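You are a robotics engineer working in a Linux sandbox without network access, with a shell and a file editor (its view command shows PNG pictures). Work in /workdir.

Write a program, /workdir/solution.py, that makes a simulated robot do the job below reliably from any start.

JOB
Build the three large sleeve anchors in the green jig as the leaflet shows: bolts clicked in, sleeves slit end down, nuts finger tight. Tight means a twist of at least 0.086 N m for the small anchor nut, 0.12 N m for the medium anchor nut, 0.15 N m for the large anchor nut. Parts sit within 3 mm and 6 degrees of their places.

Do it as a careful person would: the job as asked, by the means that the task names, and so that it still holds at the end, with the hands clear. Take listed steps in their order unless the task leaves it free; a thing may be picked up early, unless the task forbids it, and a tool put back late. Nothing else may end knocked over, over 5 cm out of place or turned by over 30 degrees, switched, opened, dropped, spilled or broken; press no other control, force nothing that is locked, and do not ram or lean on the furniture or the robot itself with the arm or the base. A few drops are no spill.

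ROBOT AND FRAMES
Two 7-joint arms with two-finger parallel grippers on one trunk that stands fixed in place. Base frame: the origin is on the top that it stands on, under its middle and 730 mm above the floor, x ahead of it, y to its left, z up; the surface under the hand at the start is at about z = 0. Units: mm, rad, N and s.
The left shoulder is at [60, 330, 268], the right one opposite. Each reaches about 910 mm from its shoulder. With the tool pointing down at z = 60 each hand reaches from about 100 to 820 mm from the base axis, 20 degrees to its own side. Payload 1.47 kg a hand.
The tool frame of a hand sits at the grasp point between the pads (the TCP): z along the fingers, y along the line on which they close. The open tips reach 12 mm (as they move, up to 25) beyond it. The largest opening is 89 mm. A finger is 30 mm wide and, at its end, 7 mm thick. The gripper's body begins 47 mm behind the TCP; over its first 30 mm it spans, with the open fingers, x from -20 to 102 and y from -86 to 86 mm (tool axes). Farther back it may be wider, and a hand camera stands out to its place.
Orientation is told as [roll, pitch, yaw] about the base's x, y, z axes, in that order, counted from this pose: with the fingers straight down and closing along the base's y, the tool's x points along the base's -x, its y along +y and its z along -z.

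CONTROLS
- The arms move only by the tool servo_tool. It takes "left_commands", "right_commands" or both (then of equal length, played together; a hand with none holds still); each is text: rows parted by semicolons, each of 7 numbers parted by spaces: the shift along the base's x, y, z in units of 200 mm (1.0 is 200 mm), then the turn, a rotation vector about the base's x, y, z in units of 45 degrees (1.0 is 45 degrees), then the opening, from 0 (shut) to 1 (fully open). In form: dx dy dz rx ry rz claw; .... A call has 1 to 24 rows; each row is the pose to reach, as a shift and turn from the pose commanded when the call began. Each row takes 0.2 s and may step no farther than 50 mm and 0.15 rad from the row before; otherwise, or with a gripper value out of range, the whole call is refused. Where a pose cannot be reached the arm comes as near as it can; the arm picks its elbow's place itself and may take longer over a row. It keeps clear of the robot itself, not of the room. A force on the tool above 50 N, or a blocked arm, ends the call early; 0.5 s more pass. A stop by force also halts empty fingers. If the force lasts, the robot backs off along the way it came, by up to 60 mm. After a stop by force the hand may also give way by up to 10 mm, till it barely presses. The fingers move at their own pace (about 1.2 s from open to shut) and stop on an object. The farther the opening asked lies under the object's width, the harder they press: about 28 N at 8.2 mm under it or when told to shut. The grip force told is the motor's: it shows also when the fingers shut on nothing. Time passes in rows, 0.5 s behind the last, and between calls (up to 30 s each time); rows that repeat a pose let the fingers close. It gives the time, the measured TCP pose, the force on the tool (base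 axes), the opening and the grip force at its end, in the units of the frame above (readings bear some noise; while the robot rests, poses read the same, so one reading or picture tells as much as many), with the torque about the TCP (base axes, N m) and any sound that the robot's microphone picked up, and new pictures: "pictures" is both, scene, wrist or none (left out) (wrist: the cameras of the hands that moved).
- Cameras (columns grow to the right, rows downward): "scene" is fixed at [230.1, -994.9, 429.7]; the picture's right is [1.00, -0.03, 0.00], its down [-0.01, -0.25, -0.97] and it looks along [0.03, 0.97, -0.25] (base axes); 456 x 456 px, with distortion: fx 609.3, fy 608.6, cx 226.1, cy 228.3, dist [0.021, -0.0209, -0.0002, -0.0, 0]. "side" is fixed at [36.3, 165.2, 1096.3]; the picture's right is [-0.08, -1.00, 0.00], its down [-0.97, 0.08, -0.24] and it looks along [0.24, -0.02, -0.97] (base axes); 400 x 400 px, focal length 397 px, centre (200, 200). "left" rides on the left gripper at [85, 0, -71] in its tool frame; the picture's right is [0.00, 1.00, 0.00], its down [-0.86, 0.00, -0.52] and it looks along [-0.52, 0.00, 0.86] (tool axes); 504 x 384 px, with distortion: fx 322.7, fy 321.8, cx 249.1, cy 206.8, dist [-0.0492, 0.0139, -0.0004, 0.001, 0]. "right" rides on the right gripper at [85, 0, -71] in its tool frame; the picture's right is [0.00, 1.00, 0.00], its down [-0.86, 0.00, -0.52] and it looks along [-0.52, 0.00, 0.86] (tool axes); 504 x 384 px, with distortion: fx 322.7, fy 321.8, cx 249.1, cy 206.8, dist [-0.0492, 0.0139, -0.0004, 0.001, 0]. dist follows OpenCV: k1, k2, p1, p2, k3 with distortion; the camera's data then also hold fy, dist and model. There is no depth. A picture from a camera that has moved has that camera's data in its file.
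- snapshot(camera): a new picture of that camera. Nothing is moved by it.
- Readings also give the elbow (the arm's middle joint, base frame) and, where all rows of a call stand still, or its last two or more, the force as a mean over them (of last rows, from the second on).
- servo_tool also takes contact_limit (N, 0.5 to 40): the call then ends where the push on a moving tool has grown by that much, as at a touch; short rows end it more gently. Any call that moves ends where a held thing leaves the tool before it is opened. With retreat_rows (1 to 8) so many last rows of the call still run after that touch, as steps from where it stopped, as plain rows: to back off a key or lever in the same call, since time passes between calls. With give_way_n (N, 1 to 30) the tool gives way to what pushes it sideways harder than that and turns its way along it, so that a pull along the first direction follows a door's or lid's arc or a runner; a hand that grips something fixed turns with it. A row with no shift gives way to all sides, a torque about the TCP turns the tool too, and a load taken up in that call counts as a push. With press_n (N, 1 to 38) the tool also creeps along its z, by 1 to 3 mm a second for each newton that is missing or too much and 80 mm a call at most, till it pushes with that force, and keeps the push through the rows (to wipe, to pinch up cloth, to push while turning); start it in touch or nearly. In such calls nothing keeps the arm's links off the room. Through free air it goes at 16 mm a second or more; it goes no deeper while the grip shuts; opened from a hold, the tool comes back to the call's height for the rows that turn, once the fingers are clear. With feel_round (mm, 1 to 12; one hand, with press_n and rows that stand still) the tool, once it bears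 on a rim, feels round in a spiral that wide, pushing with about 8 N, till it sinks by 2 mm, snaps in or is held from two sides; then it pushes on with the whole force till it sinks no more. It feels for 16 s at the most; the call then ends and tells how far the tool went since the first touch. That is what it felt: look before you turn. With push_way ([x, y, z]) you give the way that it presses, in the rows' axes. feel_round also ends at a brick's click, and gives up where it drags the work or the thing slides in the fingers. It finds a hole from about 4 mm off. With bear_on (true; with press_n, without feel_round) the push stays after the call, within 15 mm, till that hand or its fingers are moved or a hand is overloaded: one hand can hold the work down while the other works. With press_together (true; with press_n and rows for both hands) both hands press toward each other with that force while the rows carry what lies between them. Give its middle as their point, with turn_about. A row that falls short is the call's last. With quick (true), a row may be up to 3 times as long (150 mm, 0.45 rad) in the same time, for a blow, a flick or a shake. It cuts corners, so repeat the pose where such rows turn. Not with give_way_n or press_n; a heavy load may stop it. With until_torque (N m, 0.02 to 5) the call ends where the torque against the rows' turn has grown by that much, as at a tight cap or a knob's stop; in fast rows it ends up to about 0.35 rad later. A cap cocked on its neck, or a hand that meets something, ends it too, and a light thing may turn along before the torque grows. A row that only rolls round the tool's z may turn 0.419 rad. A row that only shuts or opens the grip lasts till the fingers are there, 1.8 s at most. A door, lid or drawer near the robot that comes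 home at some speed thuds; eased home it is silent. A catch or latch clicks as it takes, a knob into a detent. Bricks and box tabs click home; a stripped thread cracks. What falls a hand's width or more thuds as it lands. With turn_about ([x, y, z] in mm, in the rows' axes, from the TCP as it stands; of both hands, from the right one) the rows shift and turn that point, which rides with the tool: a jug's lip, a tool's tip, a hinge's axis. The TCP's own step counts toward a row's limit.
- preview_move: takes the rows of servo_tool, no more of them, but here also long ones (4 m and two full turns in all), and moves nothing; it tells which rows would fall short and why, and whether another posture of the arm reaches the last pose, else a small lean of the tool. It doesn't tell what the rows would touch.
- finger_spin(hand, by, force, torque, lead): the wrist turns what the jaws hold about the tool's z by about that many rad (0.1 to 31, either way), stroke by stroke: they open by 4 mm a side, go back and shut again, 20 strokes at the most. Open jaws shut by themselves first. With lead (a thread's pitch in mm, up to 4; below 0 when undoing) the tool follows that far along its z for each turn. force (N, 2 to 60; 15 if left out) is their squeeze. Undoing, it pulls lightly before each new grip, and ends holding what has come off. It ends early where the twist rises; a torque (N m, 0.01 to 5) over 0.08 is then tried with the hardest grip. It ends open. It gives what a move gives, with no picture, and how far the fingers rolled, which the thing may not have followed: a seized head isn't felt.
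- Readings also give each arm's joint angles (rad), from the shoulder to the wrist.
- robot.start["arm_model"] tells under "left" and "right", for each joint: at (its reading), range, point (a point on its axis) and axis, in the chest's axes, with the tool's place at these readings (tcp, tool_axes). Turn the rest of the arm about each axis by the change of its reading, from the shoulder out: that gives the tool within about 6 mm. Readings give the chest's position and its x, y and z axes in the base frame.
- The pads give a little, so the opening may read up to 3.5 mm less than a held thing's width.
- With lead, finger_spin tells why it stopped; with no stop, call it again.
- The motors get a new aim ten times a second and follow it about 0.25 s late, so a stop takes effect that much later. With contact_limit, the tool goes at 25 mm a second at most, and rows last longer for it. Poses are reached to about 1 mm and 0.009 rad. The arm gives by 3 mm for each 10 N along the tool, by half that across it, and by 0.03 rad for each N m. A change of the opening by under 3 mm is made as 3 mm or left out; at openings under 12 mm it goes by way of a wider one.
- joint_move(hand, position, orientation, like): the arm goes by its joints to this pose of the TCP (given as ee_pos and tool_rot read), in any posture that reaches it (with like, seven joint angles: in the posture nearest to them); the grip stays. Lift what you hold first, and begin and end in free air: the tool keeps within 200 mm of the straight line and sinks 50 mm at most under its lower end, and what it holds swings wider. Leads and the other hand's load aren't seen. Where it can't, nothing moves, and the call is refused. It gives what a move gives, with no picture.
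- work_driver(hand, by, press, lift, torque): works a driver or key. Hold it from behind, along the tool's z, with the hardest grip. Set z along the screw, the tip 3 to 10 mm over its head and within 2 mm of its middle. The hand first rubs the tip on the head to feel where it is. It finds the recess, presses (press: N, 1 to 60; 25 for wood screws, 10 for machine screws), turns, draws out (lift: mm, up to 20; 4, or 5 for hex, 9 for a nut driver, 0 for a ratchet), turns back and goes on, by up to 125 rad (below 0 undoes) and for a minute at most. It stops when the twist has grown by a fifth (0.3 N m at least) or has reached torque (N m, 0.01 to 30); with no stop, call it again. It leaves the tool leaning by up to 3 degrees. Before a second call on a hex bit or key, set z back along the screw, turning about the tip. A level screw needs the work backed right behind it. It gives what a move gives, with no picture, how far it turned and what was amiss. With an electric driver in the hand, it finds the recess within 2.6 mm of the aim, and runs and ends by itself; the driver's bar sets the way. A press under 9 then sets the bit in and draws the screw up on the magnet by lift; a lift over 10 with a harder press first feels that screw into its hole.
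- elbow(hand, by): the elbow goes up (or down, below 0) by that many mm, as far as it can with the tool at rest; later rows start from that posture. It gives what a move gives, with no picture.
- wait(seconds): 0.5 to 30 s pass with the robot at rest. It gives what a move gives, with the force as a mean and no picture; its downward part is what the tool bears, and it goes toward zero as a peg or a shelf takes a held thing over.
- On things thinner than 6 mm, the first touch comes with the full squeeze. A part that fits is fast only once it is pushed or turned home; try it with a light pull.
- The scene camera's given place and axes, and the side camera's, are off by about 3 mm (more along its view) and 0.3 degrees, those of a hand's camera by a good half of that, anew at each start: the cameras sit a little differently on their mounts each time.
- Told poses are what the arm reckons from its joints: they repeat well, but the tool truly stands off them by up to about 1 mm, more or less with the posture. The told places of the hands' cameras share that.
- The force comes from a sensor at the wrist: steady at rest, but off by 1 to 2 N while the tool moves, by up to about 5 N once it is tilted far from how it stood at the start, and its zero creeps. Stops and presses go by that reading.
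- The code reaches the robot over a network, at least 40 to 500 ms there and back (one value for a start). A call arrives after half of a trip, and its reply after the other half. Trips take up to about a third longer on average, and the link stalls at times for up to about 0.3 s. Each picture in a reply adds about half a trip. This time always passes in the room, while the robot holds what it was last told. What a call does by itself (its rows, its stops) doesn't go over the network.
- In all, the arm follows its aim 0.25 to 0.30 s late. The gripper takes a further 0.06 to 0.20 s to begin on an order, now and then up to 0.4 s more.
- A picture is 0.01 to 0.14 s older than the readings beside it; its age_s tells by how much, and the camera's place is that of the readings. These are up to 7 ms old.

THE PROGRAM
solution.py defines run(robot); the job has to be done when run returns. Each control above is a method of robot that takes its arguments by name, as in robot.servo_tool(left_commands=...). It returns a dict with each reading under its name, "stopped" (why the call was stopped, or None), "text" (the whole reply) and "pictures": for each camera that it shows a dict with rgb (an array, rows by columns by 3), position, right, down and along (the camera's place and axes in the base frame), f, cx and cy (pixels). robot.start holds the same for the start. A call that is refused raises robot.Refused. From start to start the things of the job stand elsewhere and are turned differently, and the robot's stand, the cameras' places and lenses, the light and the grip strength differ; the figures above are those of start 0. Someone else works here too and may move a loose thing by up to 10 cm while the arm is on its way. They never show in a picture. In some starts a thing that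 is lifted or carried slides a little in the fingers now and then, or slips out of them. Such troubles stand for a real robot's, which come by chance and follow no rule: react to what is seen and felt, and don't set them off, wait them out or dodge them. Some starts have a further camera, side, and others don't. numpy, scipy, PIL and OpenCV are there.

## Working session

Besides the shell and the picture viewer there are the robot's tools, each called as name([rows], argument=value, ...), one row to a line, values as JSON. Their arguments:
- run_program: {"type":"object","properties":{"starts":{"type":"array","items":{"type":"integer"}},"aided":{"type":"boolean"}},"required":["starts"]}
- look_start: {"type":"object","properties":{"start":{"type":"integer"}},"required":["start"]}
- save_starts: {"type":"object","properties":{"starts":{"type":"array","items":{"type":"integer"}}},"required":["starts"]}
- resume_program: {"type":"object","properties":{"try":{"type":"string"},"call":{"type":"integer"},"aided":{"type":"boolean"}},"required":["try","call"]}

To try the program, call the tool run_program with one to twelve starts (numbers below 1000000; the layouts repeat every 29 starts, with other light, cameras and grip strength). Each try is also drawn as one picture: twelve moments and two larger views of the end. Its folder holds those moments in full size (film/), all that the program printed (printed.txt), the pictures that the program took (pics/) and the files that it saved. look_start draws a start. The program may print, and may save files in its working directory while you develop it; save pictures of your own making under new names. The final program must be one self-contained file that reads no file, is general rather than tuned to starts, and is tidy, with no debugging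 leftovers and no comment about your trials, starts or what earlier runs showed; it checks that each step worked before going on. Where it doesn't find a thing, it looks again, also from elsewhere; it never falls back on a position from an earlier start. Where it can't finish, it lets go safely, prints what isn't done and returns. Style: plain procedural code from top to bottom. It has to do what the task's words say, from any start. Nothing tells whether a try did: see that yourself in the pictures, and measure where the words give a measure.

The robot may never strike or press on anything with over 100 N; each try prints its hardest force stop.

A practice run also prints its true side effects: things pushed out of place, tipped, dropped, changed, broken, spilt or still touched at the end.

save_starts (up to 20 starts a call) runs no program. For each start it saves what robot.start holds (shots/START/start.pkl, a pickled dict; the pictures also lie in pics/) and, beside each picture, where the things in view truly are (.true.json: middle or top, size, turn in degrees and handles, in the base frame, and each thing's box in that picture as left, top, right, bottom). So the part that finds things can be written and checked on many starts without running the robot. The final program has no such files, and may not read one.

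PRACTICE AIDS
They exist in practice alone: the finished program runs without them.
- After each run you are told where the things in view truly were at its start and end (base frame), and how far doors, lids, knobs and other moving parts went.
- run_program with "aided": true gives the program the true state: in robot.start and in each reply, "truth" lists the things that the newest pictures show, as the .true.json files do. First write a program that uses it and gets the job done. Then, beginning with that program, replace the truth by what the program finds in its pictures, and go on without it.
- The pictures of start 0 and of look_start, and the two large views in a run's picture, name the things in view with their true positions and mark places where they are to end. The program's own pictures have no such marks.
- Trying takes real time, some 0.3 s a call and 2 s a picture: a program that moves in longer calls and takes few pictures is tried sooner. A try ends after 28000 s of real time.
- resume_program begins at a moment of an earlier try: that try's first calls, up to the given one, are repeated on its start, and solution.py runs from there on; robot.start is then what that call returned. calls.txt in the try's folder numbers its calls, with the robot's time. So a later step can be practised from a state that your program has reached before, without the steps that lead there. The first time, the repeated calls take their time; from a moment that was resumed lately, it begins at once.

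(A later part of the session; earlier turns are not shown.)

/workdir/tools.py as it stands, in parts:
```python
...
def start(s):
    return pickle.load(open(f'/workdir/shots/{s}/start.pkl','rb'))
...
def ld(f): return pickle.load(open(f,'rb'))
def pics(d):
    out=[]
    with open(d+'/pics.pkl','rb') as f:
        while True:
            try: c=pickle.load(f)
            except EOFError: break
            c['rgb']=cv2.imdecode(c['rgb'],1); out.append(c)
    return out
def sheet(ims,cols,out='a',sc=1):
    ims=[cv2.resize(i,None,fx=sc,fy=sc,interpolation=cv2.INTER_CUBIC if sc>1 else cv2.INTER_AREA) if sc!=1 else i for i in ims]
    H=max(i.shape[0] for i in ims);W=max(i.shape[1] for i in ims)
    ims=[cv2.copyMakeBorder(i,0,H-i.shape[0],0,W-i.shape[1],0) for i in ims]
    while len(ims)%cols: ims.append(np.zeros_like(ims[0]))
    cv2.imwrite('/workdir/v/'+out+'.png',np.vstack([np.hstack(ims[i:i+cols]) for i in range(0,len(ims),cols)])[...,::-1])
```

View /workdir/v/a.png

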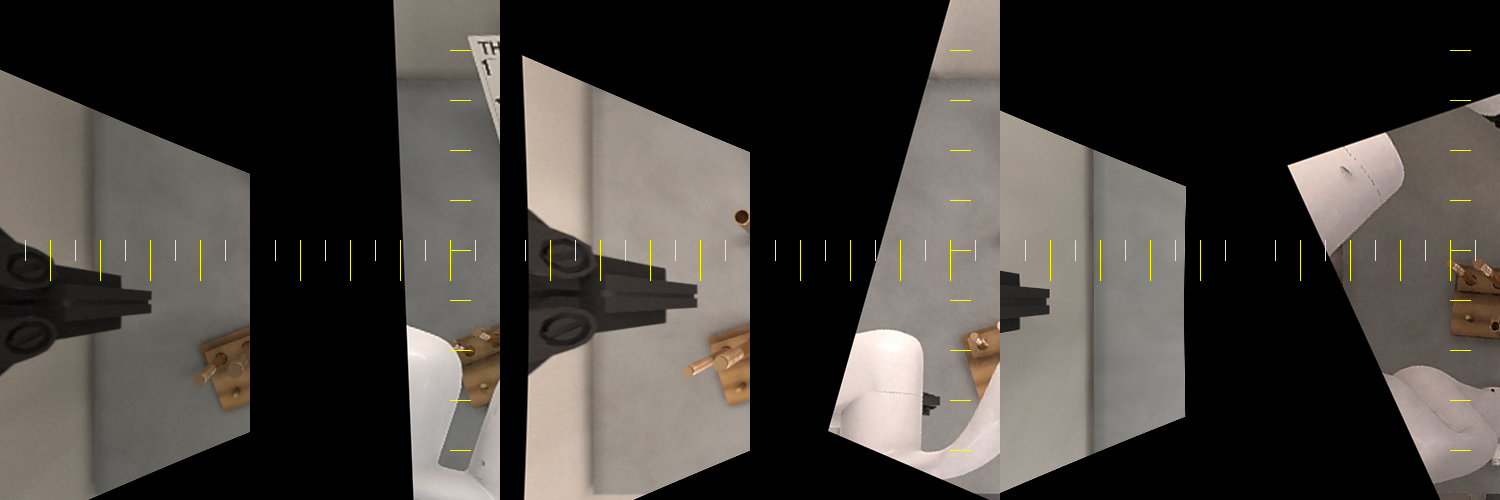

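```bash
cd /workdir && ls && cat src/motion.py && cat tools.py && cat ex.py && ls runs
```

```text
ex.py
lib0.py
lib1.py
mont.py
pics
reach.py
runs
shots
solution.py
src
start0
tools.py
truth_all.txt
v
import numpy as np, cv2, pickle, time
from scipy.spatial.transform import Rotation as Rot
DOWN=np.diag([-1.,1.,-1.])
SH={'left':np.array([60,330.]),'right':np.array([60,-330.])}
S={}
def rot(v): return Rot.from_rotvec(v).as_matrix()
def rv(R): return Rot.from_matrix(R).as_rotvec()
def att(yaw,lean=(0,0,0)): return rot(lean)@rot([0,0,yaw])@DOWN
def split(R):
    z=R[:,2]; a=np.cross([0,0,-1.],z); n=np.linalg.norm(a)
    lean=a/n*np.arctan2(n,-z[2]) if n>1e-9 else np.zeros(3)
    M=rot(-lean)@R@DOWN
    return np.arctan2(M[1,0],M[0,0]),lean
def wrap(a,mid=0): return (a-mid+np.pi)%(2*np.pi)-np.pi+mid
def init(robot):
    S['robot']=robot; S['r']=robot.start; S['g']={h:(0 if robot.start[h+'_gripper_force']>10 else min(1,robot.start[h+'_grip_width']/89)) for h in SH}
    S['log']=[]
def pose(h):
    r=S['r']; return np.array(r[h+'_ee_pos']),Rot.from_euler('xyz',r[h+'_tool_rot']).as_matrix()@DOWN
def call(name,**kw):
    r=getattr(S['robot'],name)(**kw); S['r']=r; return r
def play2(paths,**kw):
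    n=max(len(p) for p in paths.values())
    paths={h:p+[p[-1]]*(n-len(p)) for h,p in paths.items()}
    for i in range(0,n,24):
        cmd={}
        for h,poses in paths.items():
            p,R=pose(h) if i==0 else poses[i-1]
            cmd[h+'_commands']=';'.join(' '.join('%.5f'%v for v in [*((q-p)/200),*(rv(Q@R.T)/(np.pi/4)),S['g'][h]]) for q,Q in poses[i:i+24])
        r=call('servo_tool',**cmd,**kw)
        if r['stopped']: break
    return r
def play(h,poses,g=None,**kw):
    if g is not None: S['g'][h]=g
    return play2({h:poses},**kw)
def line(h,p=None,R=None,g=None,step=45,**kw):
    p0,R0=pose(h); p=p0 if p is None else np.array(p,float); R=R0 if R is None else R
    w=rv(R@R0.T); n=max(1,int(np.ceil(max(np.linalg.norm(p-p0)/step,np.linalg.norm(w)/0.14))))
    return play(h,[(p0+(p-p0)*k/n,rot(w*k/n)@R0) for k in range(1,n+1)],g,**kw)
def polar(h,p,R,mid=-np.pi):
    d=p[:2]-SH[h]; az=np.arctan2(d[1],d[0]); yaw,lean=split(R)
    return np.array([np.hypot(*d),az,p[2],wrap(yaw-az,mid),*lean])
def unpolar(h,c): return np.array([*(SH[h]+c[0]*np.array([np.cos(c[1]),np.sin(c[1])])),c[2]]),att(c[1]+c[3],c[4:])
def arc(h,p,R):
    j7=S['r'][h+'_joint angles'][6]
    a=polar(h,*pose(h),(j7 if h=='left' else -j7)-np.pi); b=polar(h,np.array(p,float),R)
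    for n in range(1,200):
        P=[unpolar(h,a+(b-a)*k/n) for k in range(n+1)]
        if all(np.linalg.norm(P[k+1][0]-P[k][0])<47 and np.linalg.norm(rv(P[k+1][1]@P[k][1].T))<0.143 for k in range(n)): break
    return P[1:]
def swing(h,p,R,g=None): return play(h,arc(h,p,R),g)
def settle(h,p,R,tol=0.4):
    for i in range(3):
        if np.linalg.norm(pose(h)[0]-p)<tol: break
        line(h,p,R)
def still(h,n,g=None,**kw): return play(h,[pose(h)]*n,g,**kw)
def snap(h,name):
    r=S['robot'].snapshot(camera=h); p=dict(r['pictures'][h]); q=dict(p); q['rgb']=cv2.imencode('.png',p['rgb'])[1]
    q['tag']=name; q['hand']=h; q['truth']=r.get('truth')
    if h in SH: q['pose']=pose(h); q['width']=S['r'][h+'_grip_width']; q['joints']=S['r'][h+'_joint angles']
    with open('pics.pkl','ab') as f: pickle.dump(q,f)
    return p
def say(tag,h):
    r=S['r']
    ex=[l[:230] for l in r['text'].split('\n') if not l.startswith(('left_','right_','chest','t:','left joints','right joints','stops so far'))]
    print(tag,'t',r['t'],r[h+'_ee_pos'],r[h+'_tool_rot'],'F',r[h+'_contact_force'],'T',r[h+'_wrist_torque'],'w',r[h+'_grip_width'],r[h+'_gripper_force'],[e.split('; the commanded')[0].replace('the force on the tool changed by as much as was asked','touch') for e in ex] or '')
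def tr(name):
    for t in S['robot'].snapshot(camera='side')['truth']:
        if t['name']==name: return t
def tip(w): return np.interp(w,[0,8,22,36,53,89],[24.5,25.2,25.4,24.6,22.5,12.8])
import json,glob,pickle,numpy as np,cv2
def truth(s):
    T={}
    for f in glob.glob(f'/workdir/shots/{s}/pics/*.true.json'):
        for t in json.load(open(f))['things']:
            T[t['name']]=t
    return T
def start(s):
    return pickle.load(open(f'/workdir/shots/{s}/start.pkl','rb'))
def proj(c,P):
    P=np.asarray(P,float)-c['position']
    x=P@c['right'];y=P@c['down'];z=P@c['along']
    x=x/z;y=y/z
    if 'dist' in c:
        k1,k2,p1,p2,k3=c['dist']; r2=x*x+y*y; k=1+r2*(k1+r2*(k2+r2*k3))
        x,y=x*k+2*p1*x*y+p2*(r2+2*x*x),y*k+p1*(r2+2*y*y)+2*p2*x*y
    return np.stack([c['cx']+c['f']*x,c['cy']+c.get('fy',c['f'])*y],-1)
def ray(c,uv):
    uv=np.asarray(uv,float)
    K=np.array([[c['f'],0,c['cx']],[0,c.get('fy',c['f']),c['cy']],[0,0,1]])
    n=cv2.undistortPoints(uv.reshape(-1,1,2),K,np.array(c.get('dist',np.zeros(5)),float)).reshape(uv.shape)
    return n[...,:1]*c['right']+n[...,1:]*c['down']+c['along']
def onz(c,uv,z):
    d=ray(c,uv); return c['position']+d*((z-c['position'][2])/d[...,2:])
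def ortho(c,x0,x1,y0,y1,z,res):
    X,Y=np.meshgrid(np.arange(x1,x0,-res),np.arange(y1,y0,-res),indexing='ij')
    uv=proj(c,np.stack([X,Y,np.full_like(X,z,dtype=float)],-1)).astype(np.float32)
    return cv2.remap(c['rgb'],uv[...,0],uv[...,1],cv2.INTER_CUBIC)
def ld(f): return pickle.load(open(f,'rb'))
def pics(d):
    out=[]
    with open(d+'/pics.pkl','rb') as f:
        while True:
            try: c=pickle.load(f)
            except EOFError: break
            c['rgb']=cv2.imdecode(c['rgb'],1); out.append(c)
    return out
def sheet(ims,cols,out='a',sc=1):
    ims=[cv2.resize(i,None,fx=sc,fy=sc,interpolation=cv2.INTER_CUBIC if sc>1 else cv2.INTER_AREA) if sc!=1 else i for i in ims]
    H=max(i.shape[0] for i in ims);W=max(i.shape[1] for i in ims)
    ims=[cv2.copyMakeBorder(i,0,H-i.shape[0],0,W-i.shape[1],0) for i in ims]
    while len(ims)%cols: ims.append(np.zeros_like(ims[0]))
    cv2.imwrite('/workdir/v/'+out+'.png',np.vstack([np.hstack(ims[i:i+cols]) for i in range(0,len(ims),cols)])[...,::-1])
def run(robot):
    init(robot); T={t['name']:t for t in robot.start['truth']}
    S['g']={'left':0,'right':0}
    z=270
    swing('left',[300,700,z],att(-np.pi/2)); swing('right',[300,-50,z],att(-np.pi/2))
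    for yaw,ys in((-np.pi/2,(700,550,400,250,100)),(np.pi/2,(100,250,400,550,700))):
        for y in ys:
            play2({'left':arc('left',[300,y,z],att(yaw)),'right':arc('right',[300,y-750,z],att(yaw))})
            say('L','left'); say('R','right')
            snap('left','survey'); snap('right','survey')
    # jig place from the washer and bolt boards (rough)
    c=[]
    for f in range(1): pass
    jy=find_jig(); print('jig',jy)
    for h,o in(('right','left'),('left','right')):
        swing(o,[60,700 if o=='left' else -700,350],att(0 if o=='left' else np.pi))
        y=np.clip(jy,-1e3,235) if h=='right' else jy
        az=np.arctan2(y-SH[h][1],230)
        rels=(-5.5,-3.9,-2.4,-0.8) if h=='right' else (-5.5,-3.9,-2.4,-0.8)
        for k,rel in enumerate(rels):
            swing(h,[290,y,(150,200,150,200)[k]],att(az+rel),g=(1,1,0.4,0)[k]); say('cal',h); snap(h,'cal')
        line(h,[290,y,z])
def find_jig():
    P=[]
    with open('pics.pkl','rb') as f:
        while True:
            try: c=pickle.load(f)
            except EOFError: break
            im=cv2.imdecode(c['rgb'],1).astype(float); v,u=np.nonzero((im[...,1]>1.25*im[...,0])&(im[...,1]>1.15*im[...,2])&(im[...,1]>25))
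            d=((u-c['cx'])/c['f'])[:,None]*c['right']+((v-c['cy'])/c['f'])[:,None]*c['down']+c['along']
            p=c['position']+d*((14-c['position'][2])/d[:,2:]); P.append(p[(abs(p[:,0]-290)<40)&(abs(p[:,1]-120)<360)])
    y=np.concatenate(P)[:,1]; return (np.percentile(y,2)+np.percentile(y,98))/2
002_start1
004_start7
005_start7
006_start7
007_start7
008_start7
009_start7
010_start0
010_start13
010_start15
010_start20
010_start26
010_start8
```

```bash
cd /workdir && cat reach.py && head -60 truth_all.txt && ls shots/0 shots/0/pics && cat shots/0/pics/*side.true.json | head -c 2500
```

```text
from tools import *
JY={0:220,1:320,2:-80,3:-30,4:320,5:220,6:220,7:120,8:220,9:-80,10:20,11:20,12:20,13:-80,14:-80,15:320,16:320,17:220,18:20,19:20,20:20,21:-30,22:170,23:20,24:-80,25:70,26:-80,27:320,28:-30}
for s in range(29):
    T=truth(s); L=T['sleeve anchor leaflet']
    for n,t in T.items():
        if n.endswith(('nut','sleeve')):
            p=np.array(t['centre'][:2]); a=np.linalg.norm(p-[60,330]); b=np.linalg.norm(p-[60,-330]); m=np.linalg.norm(p)
            y=np.radians(L['yaw']); q=p-L['centre'][:2]; u=q@[np.cos(y),np.sin(y)]; v=q@[-np.sin(y),np.cos(y)]
            dl=np.hypot(max(abs(u)-210,0),max(abs(v)-96,0))
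            dn=min((np.linalg.norm(p-o['centre'][:2]),k) for k,o in T.items() if k!=n and 'board' not in k and 'leaflet' not in k)
            fl=[]
            if min(a,b)<200: fl.append('BASE')
            if m<160: fl.append('MAST %d'%m)
            if dl<60: fl.append('LEAF d%d u%d v%d'%(dl,u,v))
            if dn[0]<65: fl.append('NEAR %d %s'%dn)
            if t['tilt']: fl.append('TILT %d'%t['tilt'])
            if t['foot_top_z'][0]>5: fl.append('ONBOARD')
            if fl: print(s,n.replace('slit ','').replace('anchor ',''),p.astype(int),'L%d R%d'%(a,b),' '.join(fl))
START 0 ['scene', 'right', 'left', 'side'] [186.0, 710.1, 334.5] [387.6, 57.7, 311.9] [-0.0, 0.1, 267.9] [ 230. -995.  430.]
   bolt and sleeve board    [180.0, 507.0, 15.0] -69.0 tilt 0 [0.0, 29.0] [190.0, 140.0, 29.0] 
   nut and washer board     [283.0, -62.0, 11.0] -91.0 tilt 0 [0.0, 22.0] [210.0, 140.0, 22.0] 
   large cone bolt          [213.0, 519.0, 69.0] -69.0 tilt 0 [9.0, 129.0] [26.0, 26.0, 120.0] 
   medium cone bolt         [193.0, 570.0, 62.0] -69.0 tilt 0 [9.0, 114.0] [21.0, 21.0, 105.0] 
   small cone bolt          [232.0, 468.0, 54.0] -69.0 tilt 0 [9.0, 99.0] [17.0, 17.0, 90.0] 
   sleeve anchor leaflet    [586.0, 272.0, 133.0] -88.0 tilt 0 [0.0, 265.0] [420.0, 193.0, 265.0] 
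   large anchor nut         [206.0, -83.0, 15.0] 90.0 tilt 27 [0.0, 30.0] [30.0, 35.0, 16.0] 
   medium anchor nut        [271.0, -156.0, 15.0] 85.0 tilt 0 [9.0, 22.0] [24.0, 28.0, 13.0] 
   small anchor nut         [375.0, 284.0, 5.0] -15.0 tilt 0 [0.0, 10.0] [19.0, 22.0, 10.0] 
   large slit sleeve        [442.0, 209.0, 41.0] 33.0 tilt 0 [0.0, 82.0] [25.0, 25.0, 82.0] 
   medium slit sleeve       [407.0, 328.0, 35.0] 20.0 tilt 0 [0.0, 70.0] [20.0, 20.0, 70.0] 
   small slit sleeve        [268.0, 355.0, 29.0] -162.0 tilt 0 [0.0, 58.0] [16.0, 16.0, 58.0] 
   large anchor washer      [318.0, -62.0, 19.0] -91.0 tilt 0 [17.0, 20.0] [37.0, 37.0, 3.0] 
   medium anchor washer     [319.0, 4.0, 19.0] -91.0 tilt 0 [17.0, 20.0] [30.0, 30.0, 3.0] 
   small anchor washer      [316.0, -128.0, 19.0] -91.0 tilt 0 [17.0, 20.0] [24.0, 24.0, 3.0] 
START 1 ['scene', 'right', 'left', 'side'] [350.6, 429.6, 352.1] [386.0, 64.2, 344.3] [0.0, -0.1, 268.0] [ 621. -778.  402.]
   bolt and sleeve board    [208.0, 631.0, 15.0] -117.0 tilt 0 [0.0, 29.0] [190.0, 140.0, 29.0] 
   nut and washer board     [179.0, 51.0, 11.0] -99.0 tilt 0 [0.0, 22.0] [210.0, 140.0, 22.0] 
   large cone bolt          [240.0, 615.0, 69.0] -117.0 tilt 0 [9.0, 129.0] [26.0, 26.0, 120.0] 
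   medium cone bolt         [265.0, 664.0, 62.0] -117.0 tilt 0 [9.0, 114.0] [21.0, 21.0, 105.0] 
   small cone bolt          [214.0, 566.0, 54.0] -117.0 tilt 0 [9.0, 99.0] [17.0, 17.0, 90.0] 
   sleeve anchor leaflet    [580.0, 394.0, 133.0] -89.0 tilt 0 [0.0, 265.0] [420.0, 193.0, 265.0] 
   large anchor nut         [406.0, 168.0, 8.0] -129.0 tilt 0 [0.0, 16.0] [30.0, 35.0, 16.0] 
   medium anchor nut        [198.0, 263.0, 6.0] 61.0 tilt 0 [0.0, 13.0] [24.0, 28.0, 13.0] 
   small anchor nut         [390.0, 297.0, 5.0] -120.0 tilt 0 [0.0, 10.0] [19.0, 22.0, 10.0] 
   large slit sleeve        [362.0, 447.0, 41.0] 149.0 tilt 0 [0.0, 82.0] [25.0, 25.0, 82.0] 
   medium slit sleeve       [188.0, 393.0, 35.0] 90.0 tilt 0 [0.0, 70.0] [20.0, 20.0, 70.0] 
   small slit sleeve        [366.0, 354.0, 29.0] -35.0 tilt 0 [0.0, 58.0] [16.0, 16.0, 58.0] 
   large anchor washer      [214.0, 46.0, 19.0] -99.0 tilt 0 [17.0, 20.0] [37.0, 37.0, 3.0] 
   medium anchor washer     [224.0, 111.0, 19.0] -99.0 tilt 0 [17.0, 20.0] [30.0, 30.0, 3.0] 
   small anchor washer      [203.0, -20.0, 19.0] -99.0 tilt 0 [17.0, 20.0] [24.0, 24.0, 3.0] 
START 2 ['scene', 'right', 'left', 'side'] [388.2, 52.2, 321.9] [385.0, -256.7, 315.9] [0.1, 0.1, 268.3] [  522. -1217.   672.]
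   bolt and sleeve board    [311.0, 190.0, 15.0] -93.0 tilt 0 [0.0, 29.0]  
   nut and washer board     [233.0, -375.0, 11.0] -94.0 tilt 0 [0.0, 22.0]  
   large cone bolt          [346.0, 188.0, 69.0] -93.0 tilt 0 [9.0, 129.0]  
   medium cone bolt         [349.0, 243.0, 62.0] -93.0 tilt 0 [9.0, 114.0]  
   small cone bolt          [344.0, 133.0, 54.0] -93.0 tilt 0 [9.0, 99.0]  
   sleeve anchor leaflet    [518.0, 51.0, 133.0] -87.0 tilt 0 [0.0, 265.0]  
   large anchor nut         [174.0, -79.0, 8.0] 6.0 tilt 0 [0.0, 16.0]  
   medium anchor nut        [228.0, -259.0, 11.0] -90.0 tilt 26 [0.0, 23.0]  
   small anchor nut         [150.0, -535.0, 5.0] 98.0 tilt 0 [0.0, 10.0]  
   large slit sleeve        [190.0, 16.0, 41.0] -128.0 tilt 0 [0.0, 82.0]  
   medium slit sleeve       [188.0, 282.0, 35.0] -31.0 tilt 0 [0.0, 70.0]  
   small slit sleeve        [97.0, 189.0, 29.0] 144.0 tilt 0 [0.0, 58.0]  
   large anchor washer      [268.0, -378.0, 19.0] -94.0 tilt 0 [17.0, 20.0]  
   medium anchor washer     [273.0, -312.0, 19.0] -94.0 tilt 0 [17.0, 20.0]  
   small anchor washer      [263.0, -444.0, 19.0] -94.0 tilt 0 [17.0, 20.0]  
START 3 ['scene', 'right', 'left', 'side'] [410.2, 213.9, 297.4] [432.4, -164.7, 251.3] [-0.1, 0.1, 268.0] [-92.   1. 793.]
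   bolt and sleeve board    [318.0, 242.0, 15.0] -93.0 tilt 0 [0.0, 29.0]  
   nut and washer board     [291.0, -359.0, 11.0] -60.0 tilt 0 [0.0, 22.0]  
   large cone bolt          [353.0, 240.0, 69.0] -93.0 tilt 0 [9.0, 129.0]  
   medium cone bolt         [356.0, 294.0, 62.0] -93.0 tilt 0 [9.0, 114.0]  
   small cone bolt          [350.0, 185.0, 54.0] -93.0 tilt 0 [9.0, 99.0]  
   sleeve anchor leaflet    [578.0, -81.0, 133.0] -87.0 tilt 0 [0.0, 265.0]  
   large anchor nut         [393.0, -127.0, 8.0] -167.0 tilt 0 [0.0, 16.0]  
   medium anchor nut        [208.0, -82.0, 6.0] 22.0 tilt 0 [0.0, 13.0]  
   small anchor nut         [215.0, -31.0, 5.0] 14.0 tilt 0 [0.0, 10.0]  
   large slit sleeve        [390.0, 433.0, 41.0] -74.0 tilt 0 [0.0, 82.0]  
   medium slit sleeve       [190.0, 234.0, 35.0] -21.0 tilt 0 [0.0, 70.0]  
shots/0:
pics
start.pkl

shots/0/pics:
000_left.json
000_left.png
000_left.true.json
000_right.json
000_right.png
000_right.true.json
000_scene.json
000_scene.png
000_scene.true.json
000_side.json
000_side.png
000_side.true.json
{"time_s": 0.0, "things": [{"name": "small slit sleeve", "centre": [268.0, 355.0, 29.0], "size": [16.0, 16.0, 58.0], "yaw": -162.0, "tilt": 0, "foot_top_z": [0.0, 58.0], "box": [120, 211, 129, 221]}, {"name": "small anchor washer", "centre": [316.0, -128.0, 19.0], "size": [24.0, 24.0, 3.0], "yaw": -91.0, "tilt": 0, "foot_top_z": [17.0, 20.0], "box": [292, 183, 300, 191]}, {"name": "medium slit sleeve", "centre": [407.0, 328.0, 35.0], "size": [20.0, 20.0, 70.0], "yaw": 20.0, "tilt": 0, "foot_top_z": [0.0, 70.0], "box": [126, 159, 137, 174]}, {"name": "medium anchor washer", "centre": [319.0, 4.0, 19.0], "size": [30.0, 30.0, 3.0], "yaw": -91.0, "tilt": 0, "foot_top_z": [17.0, 20.0], "box": [244, 184, 255, 195]}, {"name": "large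 slit sleeve", "centre": [442.0, 209.0, 41.0], "size": [25.0, 25.0, 82.0], "yaw": 33.0, "tilt": 0, "foot_top_z": [0.0, 82.0], "box": [168, 142, 179, 160]}, {"name": "large anchor washer", "centre": [318.0, -62.0, 19.0], "size": [37.0, 37.0, 3.0], "yaw": -91.0, "tilt": 0, "foot_top_z": [17.0, 20.0], "box": [266, 182, 279, 195]}, {"name": "small cone bolt", "centre": [232.0, 468.0, 54.0], "size": [17.0, 17.0, 90.0], "yaw": -69.0, "tilt": 0, "foot_top_z": [9.0, 99.0], "box": [74, 226, 87, 236]}, {"name": "small anchor nut", "centre": [375.0, 284.0, 5.0], "size": [19.0, 22.0, 10.0], "yaw": -15.0, "tilt": 0, "foot_top_z": [0.0, 10.0], "box": [146, 176, 153, 183]}, {"name": "medium cone bolt", "centre": [193.0, 570.0, 62.0], "size": [21.0, 21.0, 105.0], "yaw": -69.0, "tilt": 0, "foot_top_z": [9.0, 114.0], "box": [30, 243, 50, 254]}, {"name": "medium anchor nut", "centre": [271.0, -156.0, 15.0], "size": [24.0, 28.0, 13.0], "yaw": 85.0, "tilt": 0, "foot_top_z": [9.0, 22.0], "box": [303, 197, 313, 207]}, {"name": "large cone bolt", "centre": [213.0, 519.0, 69.0], "size": [26.0, 26.0, 120.0], "yaw": -69.0, "tilt": 0, "foot_top_z": [9.0, 129.0], "box": [47, 232, 70, 246]}, {"name": "large anchor nut", "centre": [206.0, -83.0, 15.0], "size": [30.0, 35.0, 16.0], "yaw": 90.0, "tilt": 27, "foot_top_z": [0.0, 30.0], "box": [279, 220, 291, 234]}, {"name": "nut and washer board", "centre": [283.0, -62.0, 11.0], "size": [210.0, 140.0, 22.0], "yaw": -91.0, "tilt": 0, "foot_top_z": [0.0, 22.0], "box": [234, 176, 313, 228]}, {"name": "sleeve anchor leaflet", "centre": [586.0, 272.0, 133.0], "size": [420.0, 193.0, 265.0], "yaw": -88.0, "tilt": 0, "foot_top_z": [0.0, 265.0], "box": [47, 33, 224, 149]}, {"name": "bolt and sleeve board", "centre": [180.0, 507.0
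```

```bash
cd /workdir && python3 reach.py && python3 -c "
from tools import *
P=pics('runs/010_start0')
print(len(P),[ (c['tag'],c['hand']) for c in P][:30])
ims=[c['rgb'][::-1,::-1].copy() for c in P if c['tag']=='survey' and c['hand']=='left']
sheet(ims[:9],3,'a',1)
"
```

```text
0 medium sleeve [407 328] L347 R743 NEAR 54 small anchor nut
0 large sleeve [442 209] L400 R660 LEAF d50 u57 v-146
0 small nut [375 284] L318 R690 NEAR 54 medium slit sleeve
0 medium nut [ 271 -156] L529 R273 NEAR 53 small anchor washer ONBOARD
0 large nut [206 -83] L438 R286 TILT 27
1 small sleeve [366 354] L306 R749 NEAR 61 small anchor nut
1 medium sleeve [188 393] L142 R734 BASE
1 small nut [390 297] L331 R708 NEAR 61 small slit sleeve
1 medium nut [198 263] L153 R608 BASE
2 small sleeve [ 97 189] L145 R520 BASE
2 medium sleeve [188 282] L136 R625 BASE
2 medium nut [ 228 -259] L612 R182 BASE TILT 26
3 medium sleeve [190 234] L161 R578 BASE
3 small nut [215 -31] L392 R336 NEAR 51 medium anchor nut
3 medium nut [208 -82] L437 R288 NEAR 51 small anchor nut
4 small sleeve [208 332] L148 R678 BASE NEAR 53 medium slit sleeve
4 medium sleeve [183 285] L130 R627 BASE NEAR 53 small slit sleeve
4 medium nut [177  96] L261 R441 NEAR 60 medium anchor washer ONBOARD
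4 large nut [198 196] L192 R543 BASE
5 medium sleeve [181 280] L130 R621 BASE
5 large sleeve [273 534] L294 R889 ONBOARD
5 small nut [415  71] L439 R535 LEAF d44 u178 v-140
6 small sleeve [199 382] L148 R725 BASE
6 medium sleeve [439 497] L414 R909 TILT 90
7 small sleeve [114 177] L162 R509 BASE
7 medium sleeve [449 453] L407 R874 LEAF d54 u-257 v-123
7 small nut [516 -61] L600 R529 LEAF d39 u249 v-12
7 large nut [ 125 -212] L545 R134 BASE
8 medium sleeve [240 370] L184 R722 BASE NEAR 46 large slit sleeve TILT 90
8 large sleeve [213 332] L153 R679 BASE NEAR 46 medium slit sleeve
8 medium nut [175  15] L335 R363 NEAR 46 medium anchor washer TILT 35
9 small sleeve [203 268] L155 R614 BASE
9 large sleeve [452 270] L396 R716 LEAF d51 u-259 v-108
9 large nut [124 -78] L412 R260 MAST 146
10 large sleeve [153   5] L338 R347 MAST 153 NEAR 50 small anchor nut
10 small nut [168  53] L297 R397 NEAR 50 large slit sleeve
10 medium nut [ 112 -146] L478 R191 BASE
11 large sleeve [163 350] L104 R687 BASE
12 medium sleeve [147 419] L124 R754 BASE
12 large nut [ 150 -220] L557 R142 BASE TILT 29
13 large sleeve [329 195] L300 R589 TILT 90
13 medium nut [ 428 -328] L753 R368 NEAR 48 medium anchor washer TILT 24
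13 large nut [ 169 -382] L720 R120 BASE
14 small sleeve [ 357 -121] L540 R363 NEAR 42 medium slit sleeve
14 medium sleeve [ 399 -127] L569 R395 NEAR 42 small slit sleeve
14 small nut [ 491 -413] L858 R438 LEAF d33 u243 v-79
14 medium nut [ 184 -201] L545 R178 BASE
15 medium sleeve [ 88 526] L197 R856 BASE TILT 90
15 medium nut [496  92] L496 R606 LEAF d39 u249 v-61
16 medium sleeve [203 264] L157 R610 BASE
16 large sleeve [428 598] L455 R998 LEAF d51 u-152 v-147
16 medium nut [467 187] L431 R657 LEAF d46 u256 v-94
16 large nut [86 98] L233 R428 MAST 130
17 small sleeve [407 514] L392 R912 NEAR 56 large slit sleeve
17 medium sleeve [186 671] L363 R1008 TILT 90
17 large sleeve [352 526] L351 R904 NEAR 56 small slit sleeve
17 large nut [114 -86] L419 R249 MAST 142
18 small sleeve [270 461] L247 R818 TILT 90
18 large nut [ 179 -176] L519 R194 BASE
19 small sleeve [217 259] L172 R609 BASE TILT 90
19 large sleeve [144  -1] L341 R339 MAST 144
19 small nut [437   3] L499 R503 NEAR 61 medium anchor nut
19 medium nut [376  -1] L457 R456 NEAR 61 small anchor nut
20 medium sleeve [225 299] L167 R650 BASE ONBOARD
20 small nut [419 -28] L506 R469 LEAF d43 u96 v-139
20 medium nut [ 148 -223] L559 R138 BASE TILT 28
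20 large nut [99  8] L324 R340 MAST 99
21 small sleeve [162 200] L165 R539 BASE
21 large sleeve [242 191] L229 R551 ONBOARD
21 medium nut [ 478 -329] L780 R418 LEAF d49 u259 v-36
22 large sleeve [158 178] L180 R517 BASE
22 medium nut [ 196 -265] L610 R150 BASE
22 large nut [  76 -199] L529 R131 BASE
23 medium sleeve [160 247] L129 R585 BASE
23 large sleeve [200 189] L198 R537 BASE
23 small nut [ 117 -224] L556 R120 BASE NEAR 55 large anchor nut
23 medium nut [ 258 -344] L702 R198 BASE ONBOARD
23 large nut [ 126 -169] L503 R174 BASE NEAR 55 small anchor nut
24 large sleeve [112 -36] L369 R298 MAST 117
24 small nut [ 278 -437] L797 R242 ONBOARD
25 medium sleeve [133  46] L293 R383 MAST 140
25 large sleeve [ 66 212] L118 R542 BASE
25 large nut [ 182 -375] L715 R130 BASE
26 small sleeve [163 253] L128 R592 BASE
26 medium sleeve [302 214] L268 R595 NEAR 45 large cone bolt ONBOARD
26 large sleeve [413 196] L377 R633 LEAF d36 u-174 v-132
26 medium nut [ 105 -230] L561 R109 BASE
27 medium sleeve [358 293] L300 R690 NEAR 46 small anchor nut
27 large sleeve [402 496] L380 R894 LEAF d57 u-128 v-153
27 small nut [403 282] L346 R701 NEAR 46 medium slit sleeve
27 medium nut [224 354] L165 R703 BASE
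27 large nut [151 157] L195 R495 BASE TILT 20
28 large sleeve [ 61 168] L162 R498 BASE
28 small nut [367  27] L431 R470 LEAF d59 u-75 v-155
28 large nut [ 172 -336] L675 R112 BASE TILT 20
28 [('survey', 'left'), ('survey', 'right'), ('survey', 'left'), ('survey', 'right'), ('survey', 'left'), ('survey', 'right'), ('survey', 'left'), ('survey', 'right'), ('survey', 'left'), ('survey', 'right'), ('survey', 'left'), ('survey', 'right'), ('survey', 'left'), ('survey', 'right'), ('survey', 'left'), ('survey', 'right'), ('survey', 'left'), ('survey', 'right'), ('survey', 'left'), ('survey', 'right'), ('cal', 'right'), ('cal', 'right'), ('cal', 'right'), ('cal', 'right'), ('cal', 'left'), ('cal', 'left'), ('cal', 'left'), ('cal', 'left')]
```

View /workdir/v/a.png

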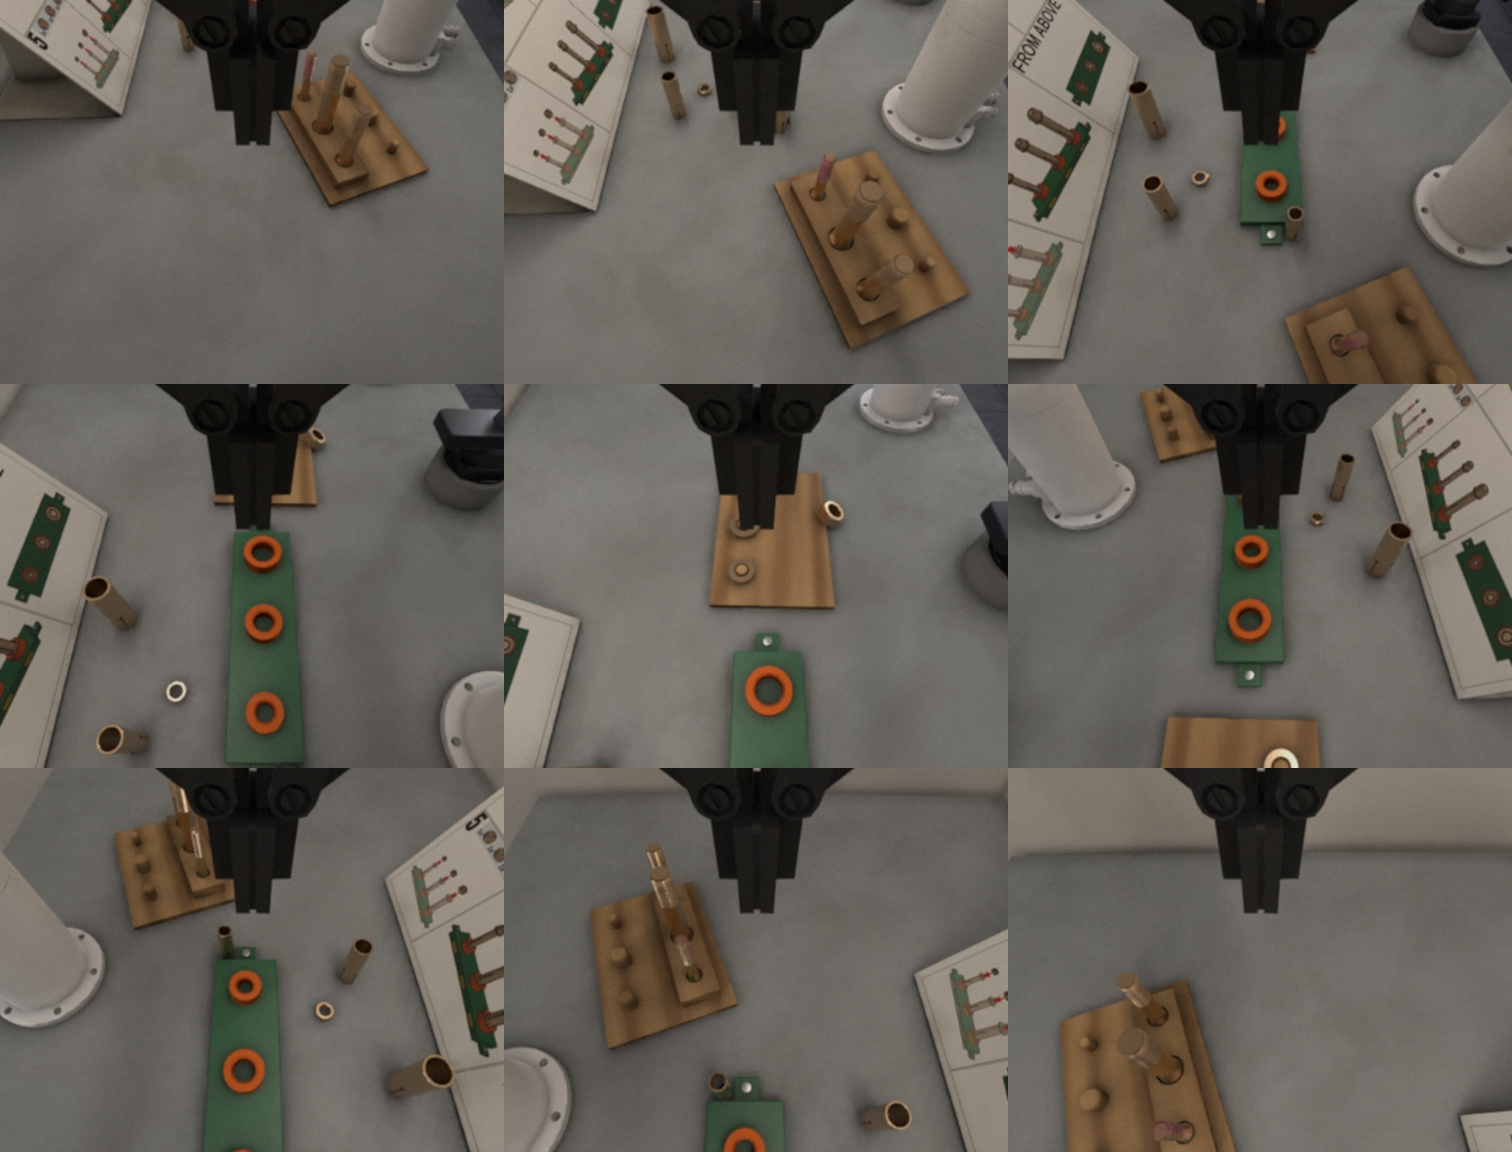

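View /workdir/start0/pics/000_scene.png

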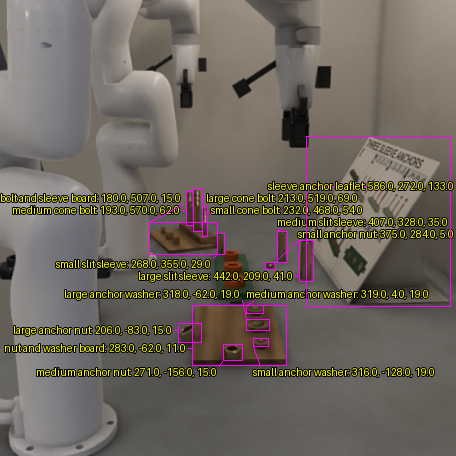

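```bash
cd /workdir && ls runs/005_start7 runs/006_start7 runs/008_start7 runs/009_start7 | tr '\n' ' '; python3 -c "
from tools import *
s=start(0)
import json
m=s['arm_model']['left']
print(m if not isinstance(m,dict) else {k:v for k,v in m.items()})
print({k:(v if k!='rgb' else v.shape) for k,v in s['pictures']['left'].items()})
print([k for k in s])
"
```

```text
runs/005_start7: calls.txt film film.png pics printed.txt solution.py v0.pkl v0.png v1.pkl v1.png v2.pkl v2.png v3.pkl v3.png v4.pkl v4.png v5.pkl v5.png v6.pkl v6.png v7.pkl v7.png v8.pkl v8.png  runs/006_start7: calls.txt film film.png large0.pkl large0.png medium0.pkl medium0.png medium1.pkl medium1.png medium2.pkl medium2.png pics printed.txt small0.pkl small0.png small1.pkl small1.png small2.pkl small2.png solution.py  runs/008_start7: calls.txt film film.png pics printed.txt sl2_large.pkl sl2_large.png sl2_medium.pkl sl2_medium.png sl2_small.pkl sl2_small.png sl3_large.pkl sl3_large.png sl3_medium.pkl sl3_medium.png sl3_small.pkl sl3_small.png sl_large.pkl sl_large.png sl_medium.pkl sl_medium.png sl_small.pkl sl_small.png solution.py wa2_large.pkl wa2_large.png wa2_medium.pkl wa2_medium.png wa2_small.pkl wa2_small.png wa3_large.pkl wa3_large.png wa3_medium.pkl wa3_medium.png wa3_small.pkl wa3_small.png wa_large.pkl wa_large.png wa_medium.pkl wa_medium.png wa_small.pkl wa_small.png  runs/009_start7: calls.txt film film.png n0.pkl n0.png n1.pkl n1.png n2.pkl n2.png n3.pkl n3.png n4_0.pkl n4_0.png n4_1.pkl n4_1.png n4_2.pkl n4_2.png n4_3.pkl n4_3.png pics printed.txt solution.py w0.pkl w0.png w1.pkl w1.png w2.pkl w2.png {'at': [-1.23779, -0.26616, -0.01134, 2.01236, -0.00157, 1.39469, 1.89386], 'range': [[-3.05433, 3.05433], [-2.02458, 2.05949], [-3.05433, 3.05433], [-0.05236, 3.15905], [-3.05433, 3.05433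], [-1.65806, 3.10669], [-3.05433, 3.05433]], 'point': [[60.0, 330.0, 0.0], [60.0, 330.0, 0.0], [34.8, 257.1, 282.7], [50.8, 305.2, 296.5], [161.7, 638.0, 313.1], [161.7, 638.0, 313.1], [186.0, 710.1, 216.2]], 'axis': [[0.0, 0.0, -1.0], [-0.9451, 0.3268, 0.0], [0.086, 0.2486, -0.9648], [-0.9486, 0.3164, -0.003], [-0.3121, -0.9339, 0.1744], [-0.9485, 0.3167, -0.0015], [-0.0017, -0.0004, 1.0]], 'slides': [False, False, False, False, False, False, False], 'tcp': [186.2, 710.1, 66.4], 'tool_axes': [[-1.0, -0.0008, -0.0017], [-0.0008, 1.0, 0.0004], [0.0017, 0.0004, -1.0]]}
{'position': array([100.9, 709.8, 404.5]), 'right': array([-0.002,  1.   ,  0.   ]), 'down': array([0.8545, 0.0017, 0.5195]), 'along': array([ 0.5195,  0.0011, -0.8545]), 'f': 322.7, 'cx': 249.1, 'cy': 206.8, 'fy': 321.8, 'dist': array([-0.0492,  0.0139, -0.0004,  0.001 ,  0.    ]), 'model': 'radial', 'age_s': 0.089, 'rgb': (384, 504, 3)}
['stopped', 'text', 't', 'left_ee_pos', 'left_tool_rot', 'left_contact_force', 'left_wrist_torque', 'left_grip_width', 'left_gripper_force', 'left_joint angles', 'left_elbow', 'right_ee_pos', 'right_tool_rot', 'right_contact_force', 'right_wrist_torque', 'right_grip_width', 'right_gripper_force', 'right_joint angles', 'right_elbow', 'chest position', 'chest axes', 'pictures', 'arm_model']
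```

```bash
cd /workdir && python3 -c "
from tools import *
import glob
def g(f):
    c=ld(f); 
    if 'rgb' not in c: c=c['pic'] if 'pic' in c else list(c.values())[0]
    return c
ims=[]
for f in ['006_start7/large0','006_start7/small0','008_start7/sl_large','008_start7/sl_small','008_start7/wa_large','009_start7/n0','009_start7/n1','009_start7/n4_3']:
    im=cv2.imread('runs/'+f+'.png')[::-1,::-1,::-1]
    ims.append(im[20:270,150:360].copy())
sheet(ims,4,'a',2)
"
```

```text
(no output)
```

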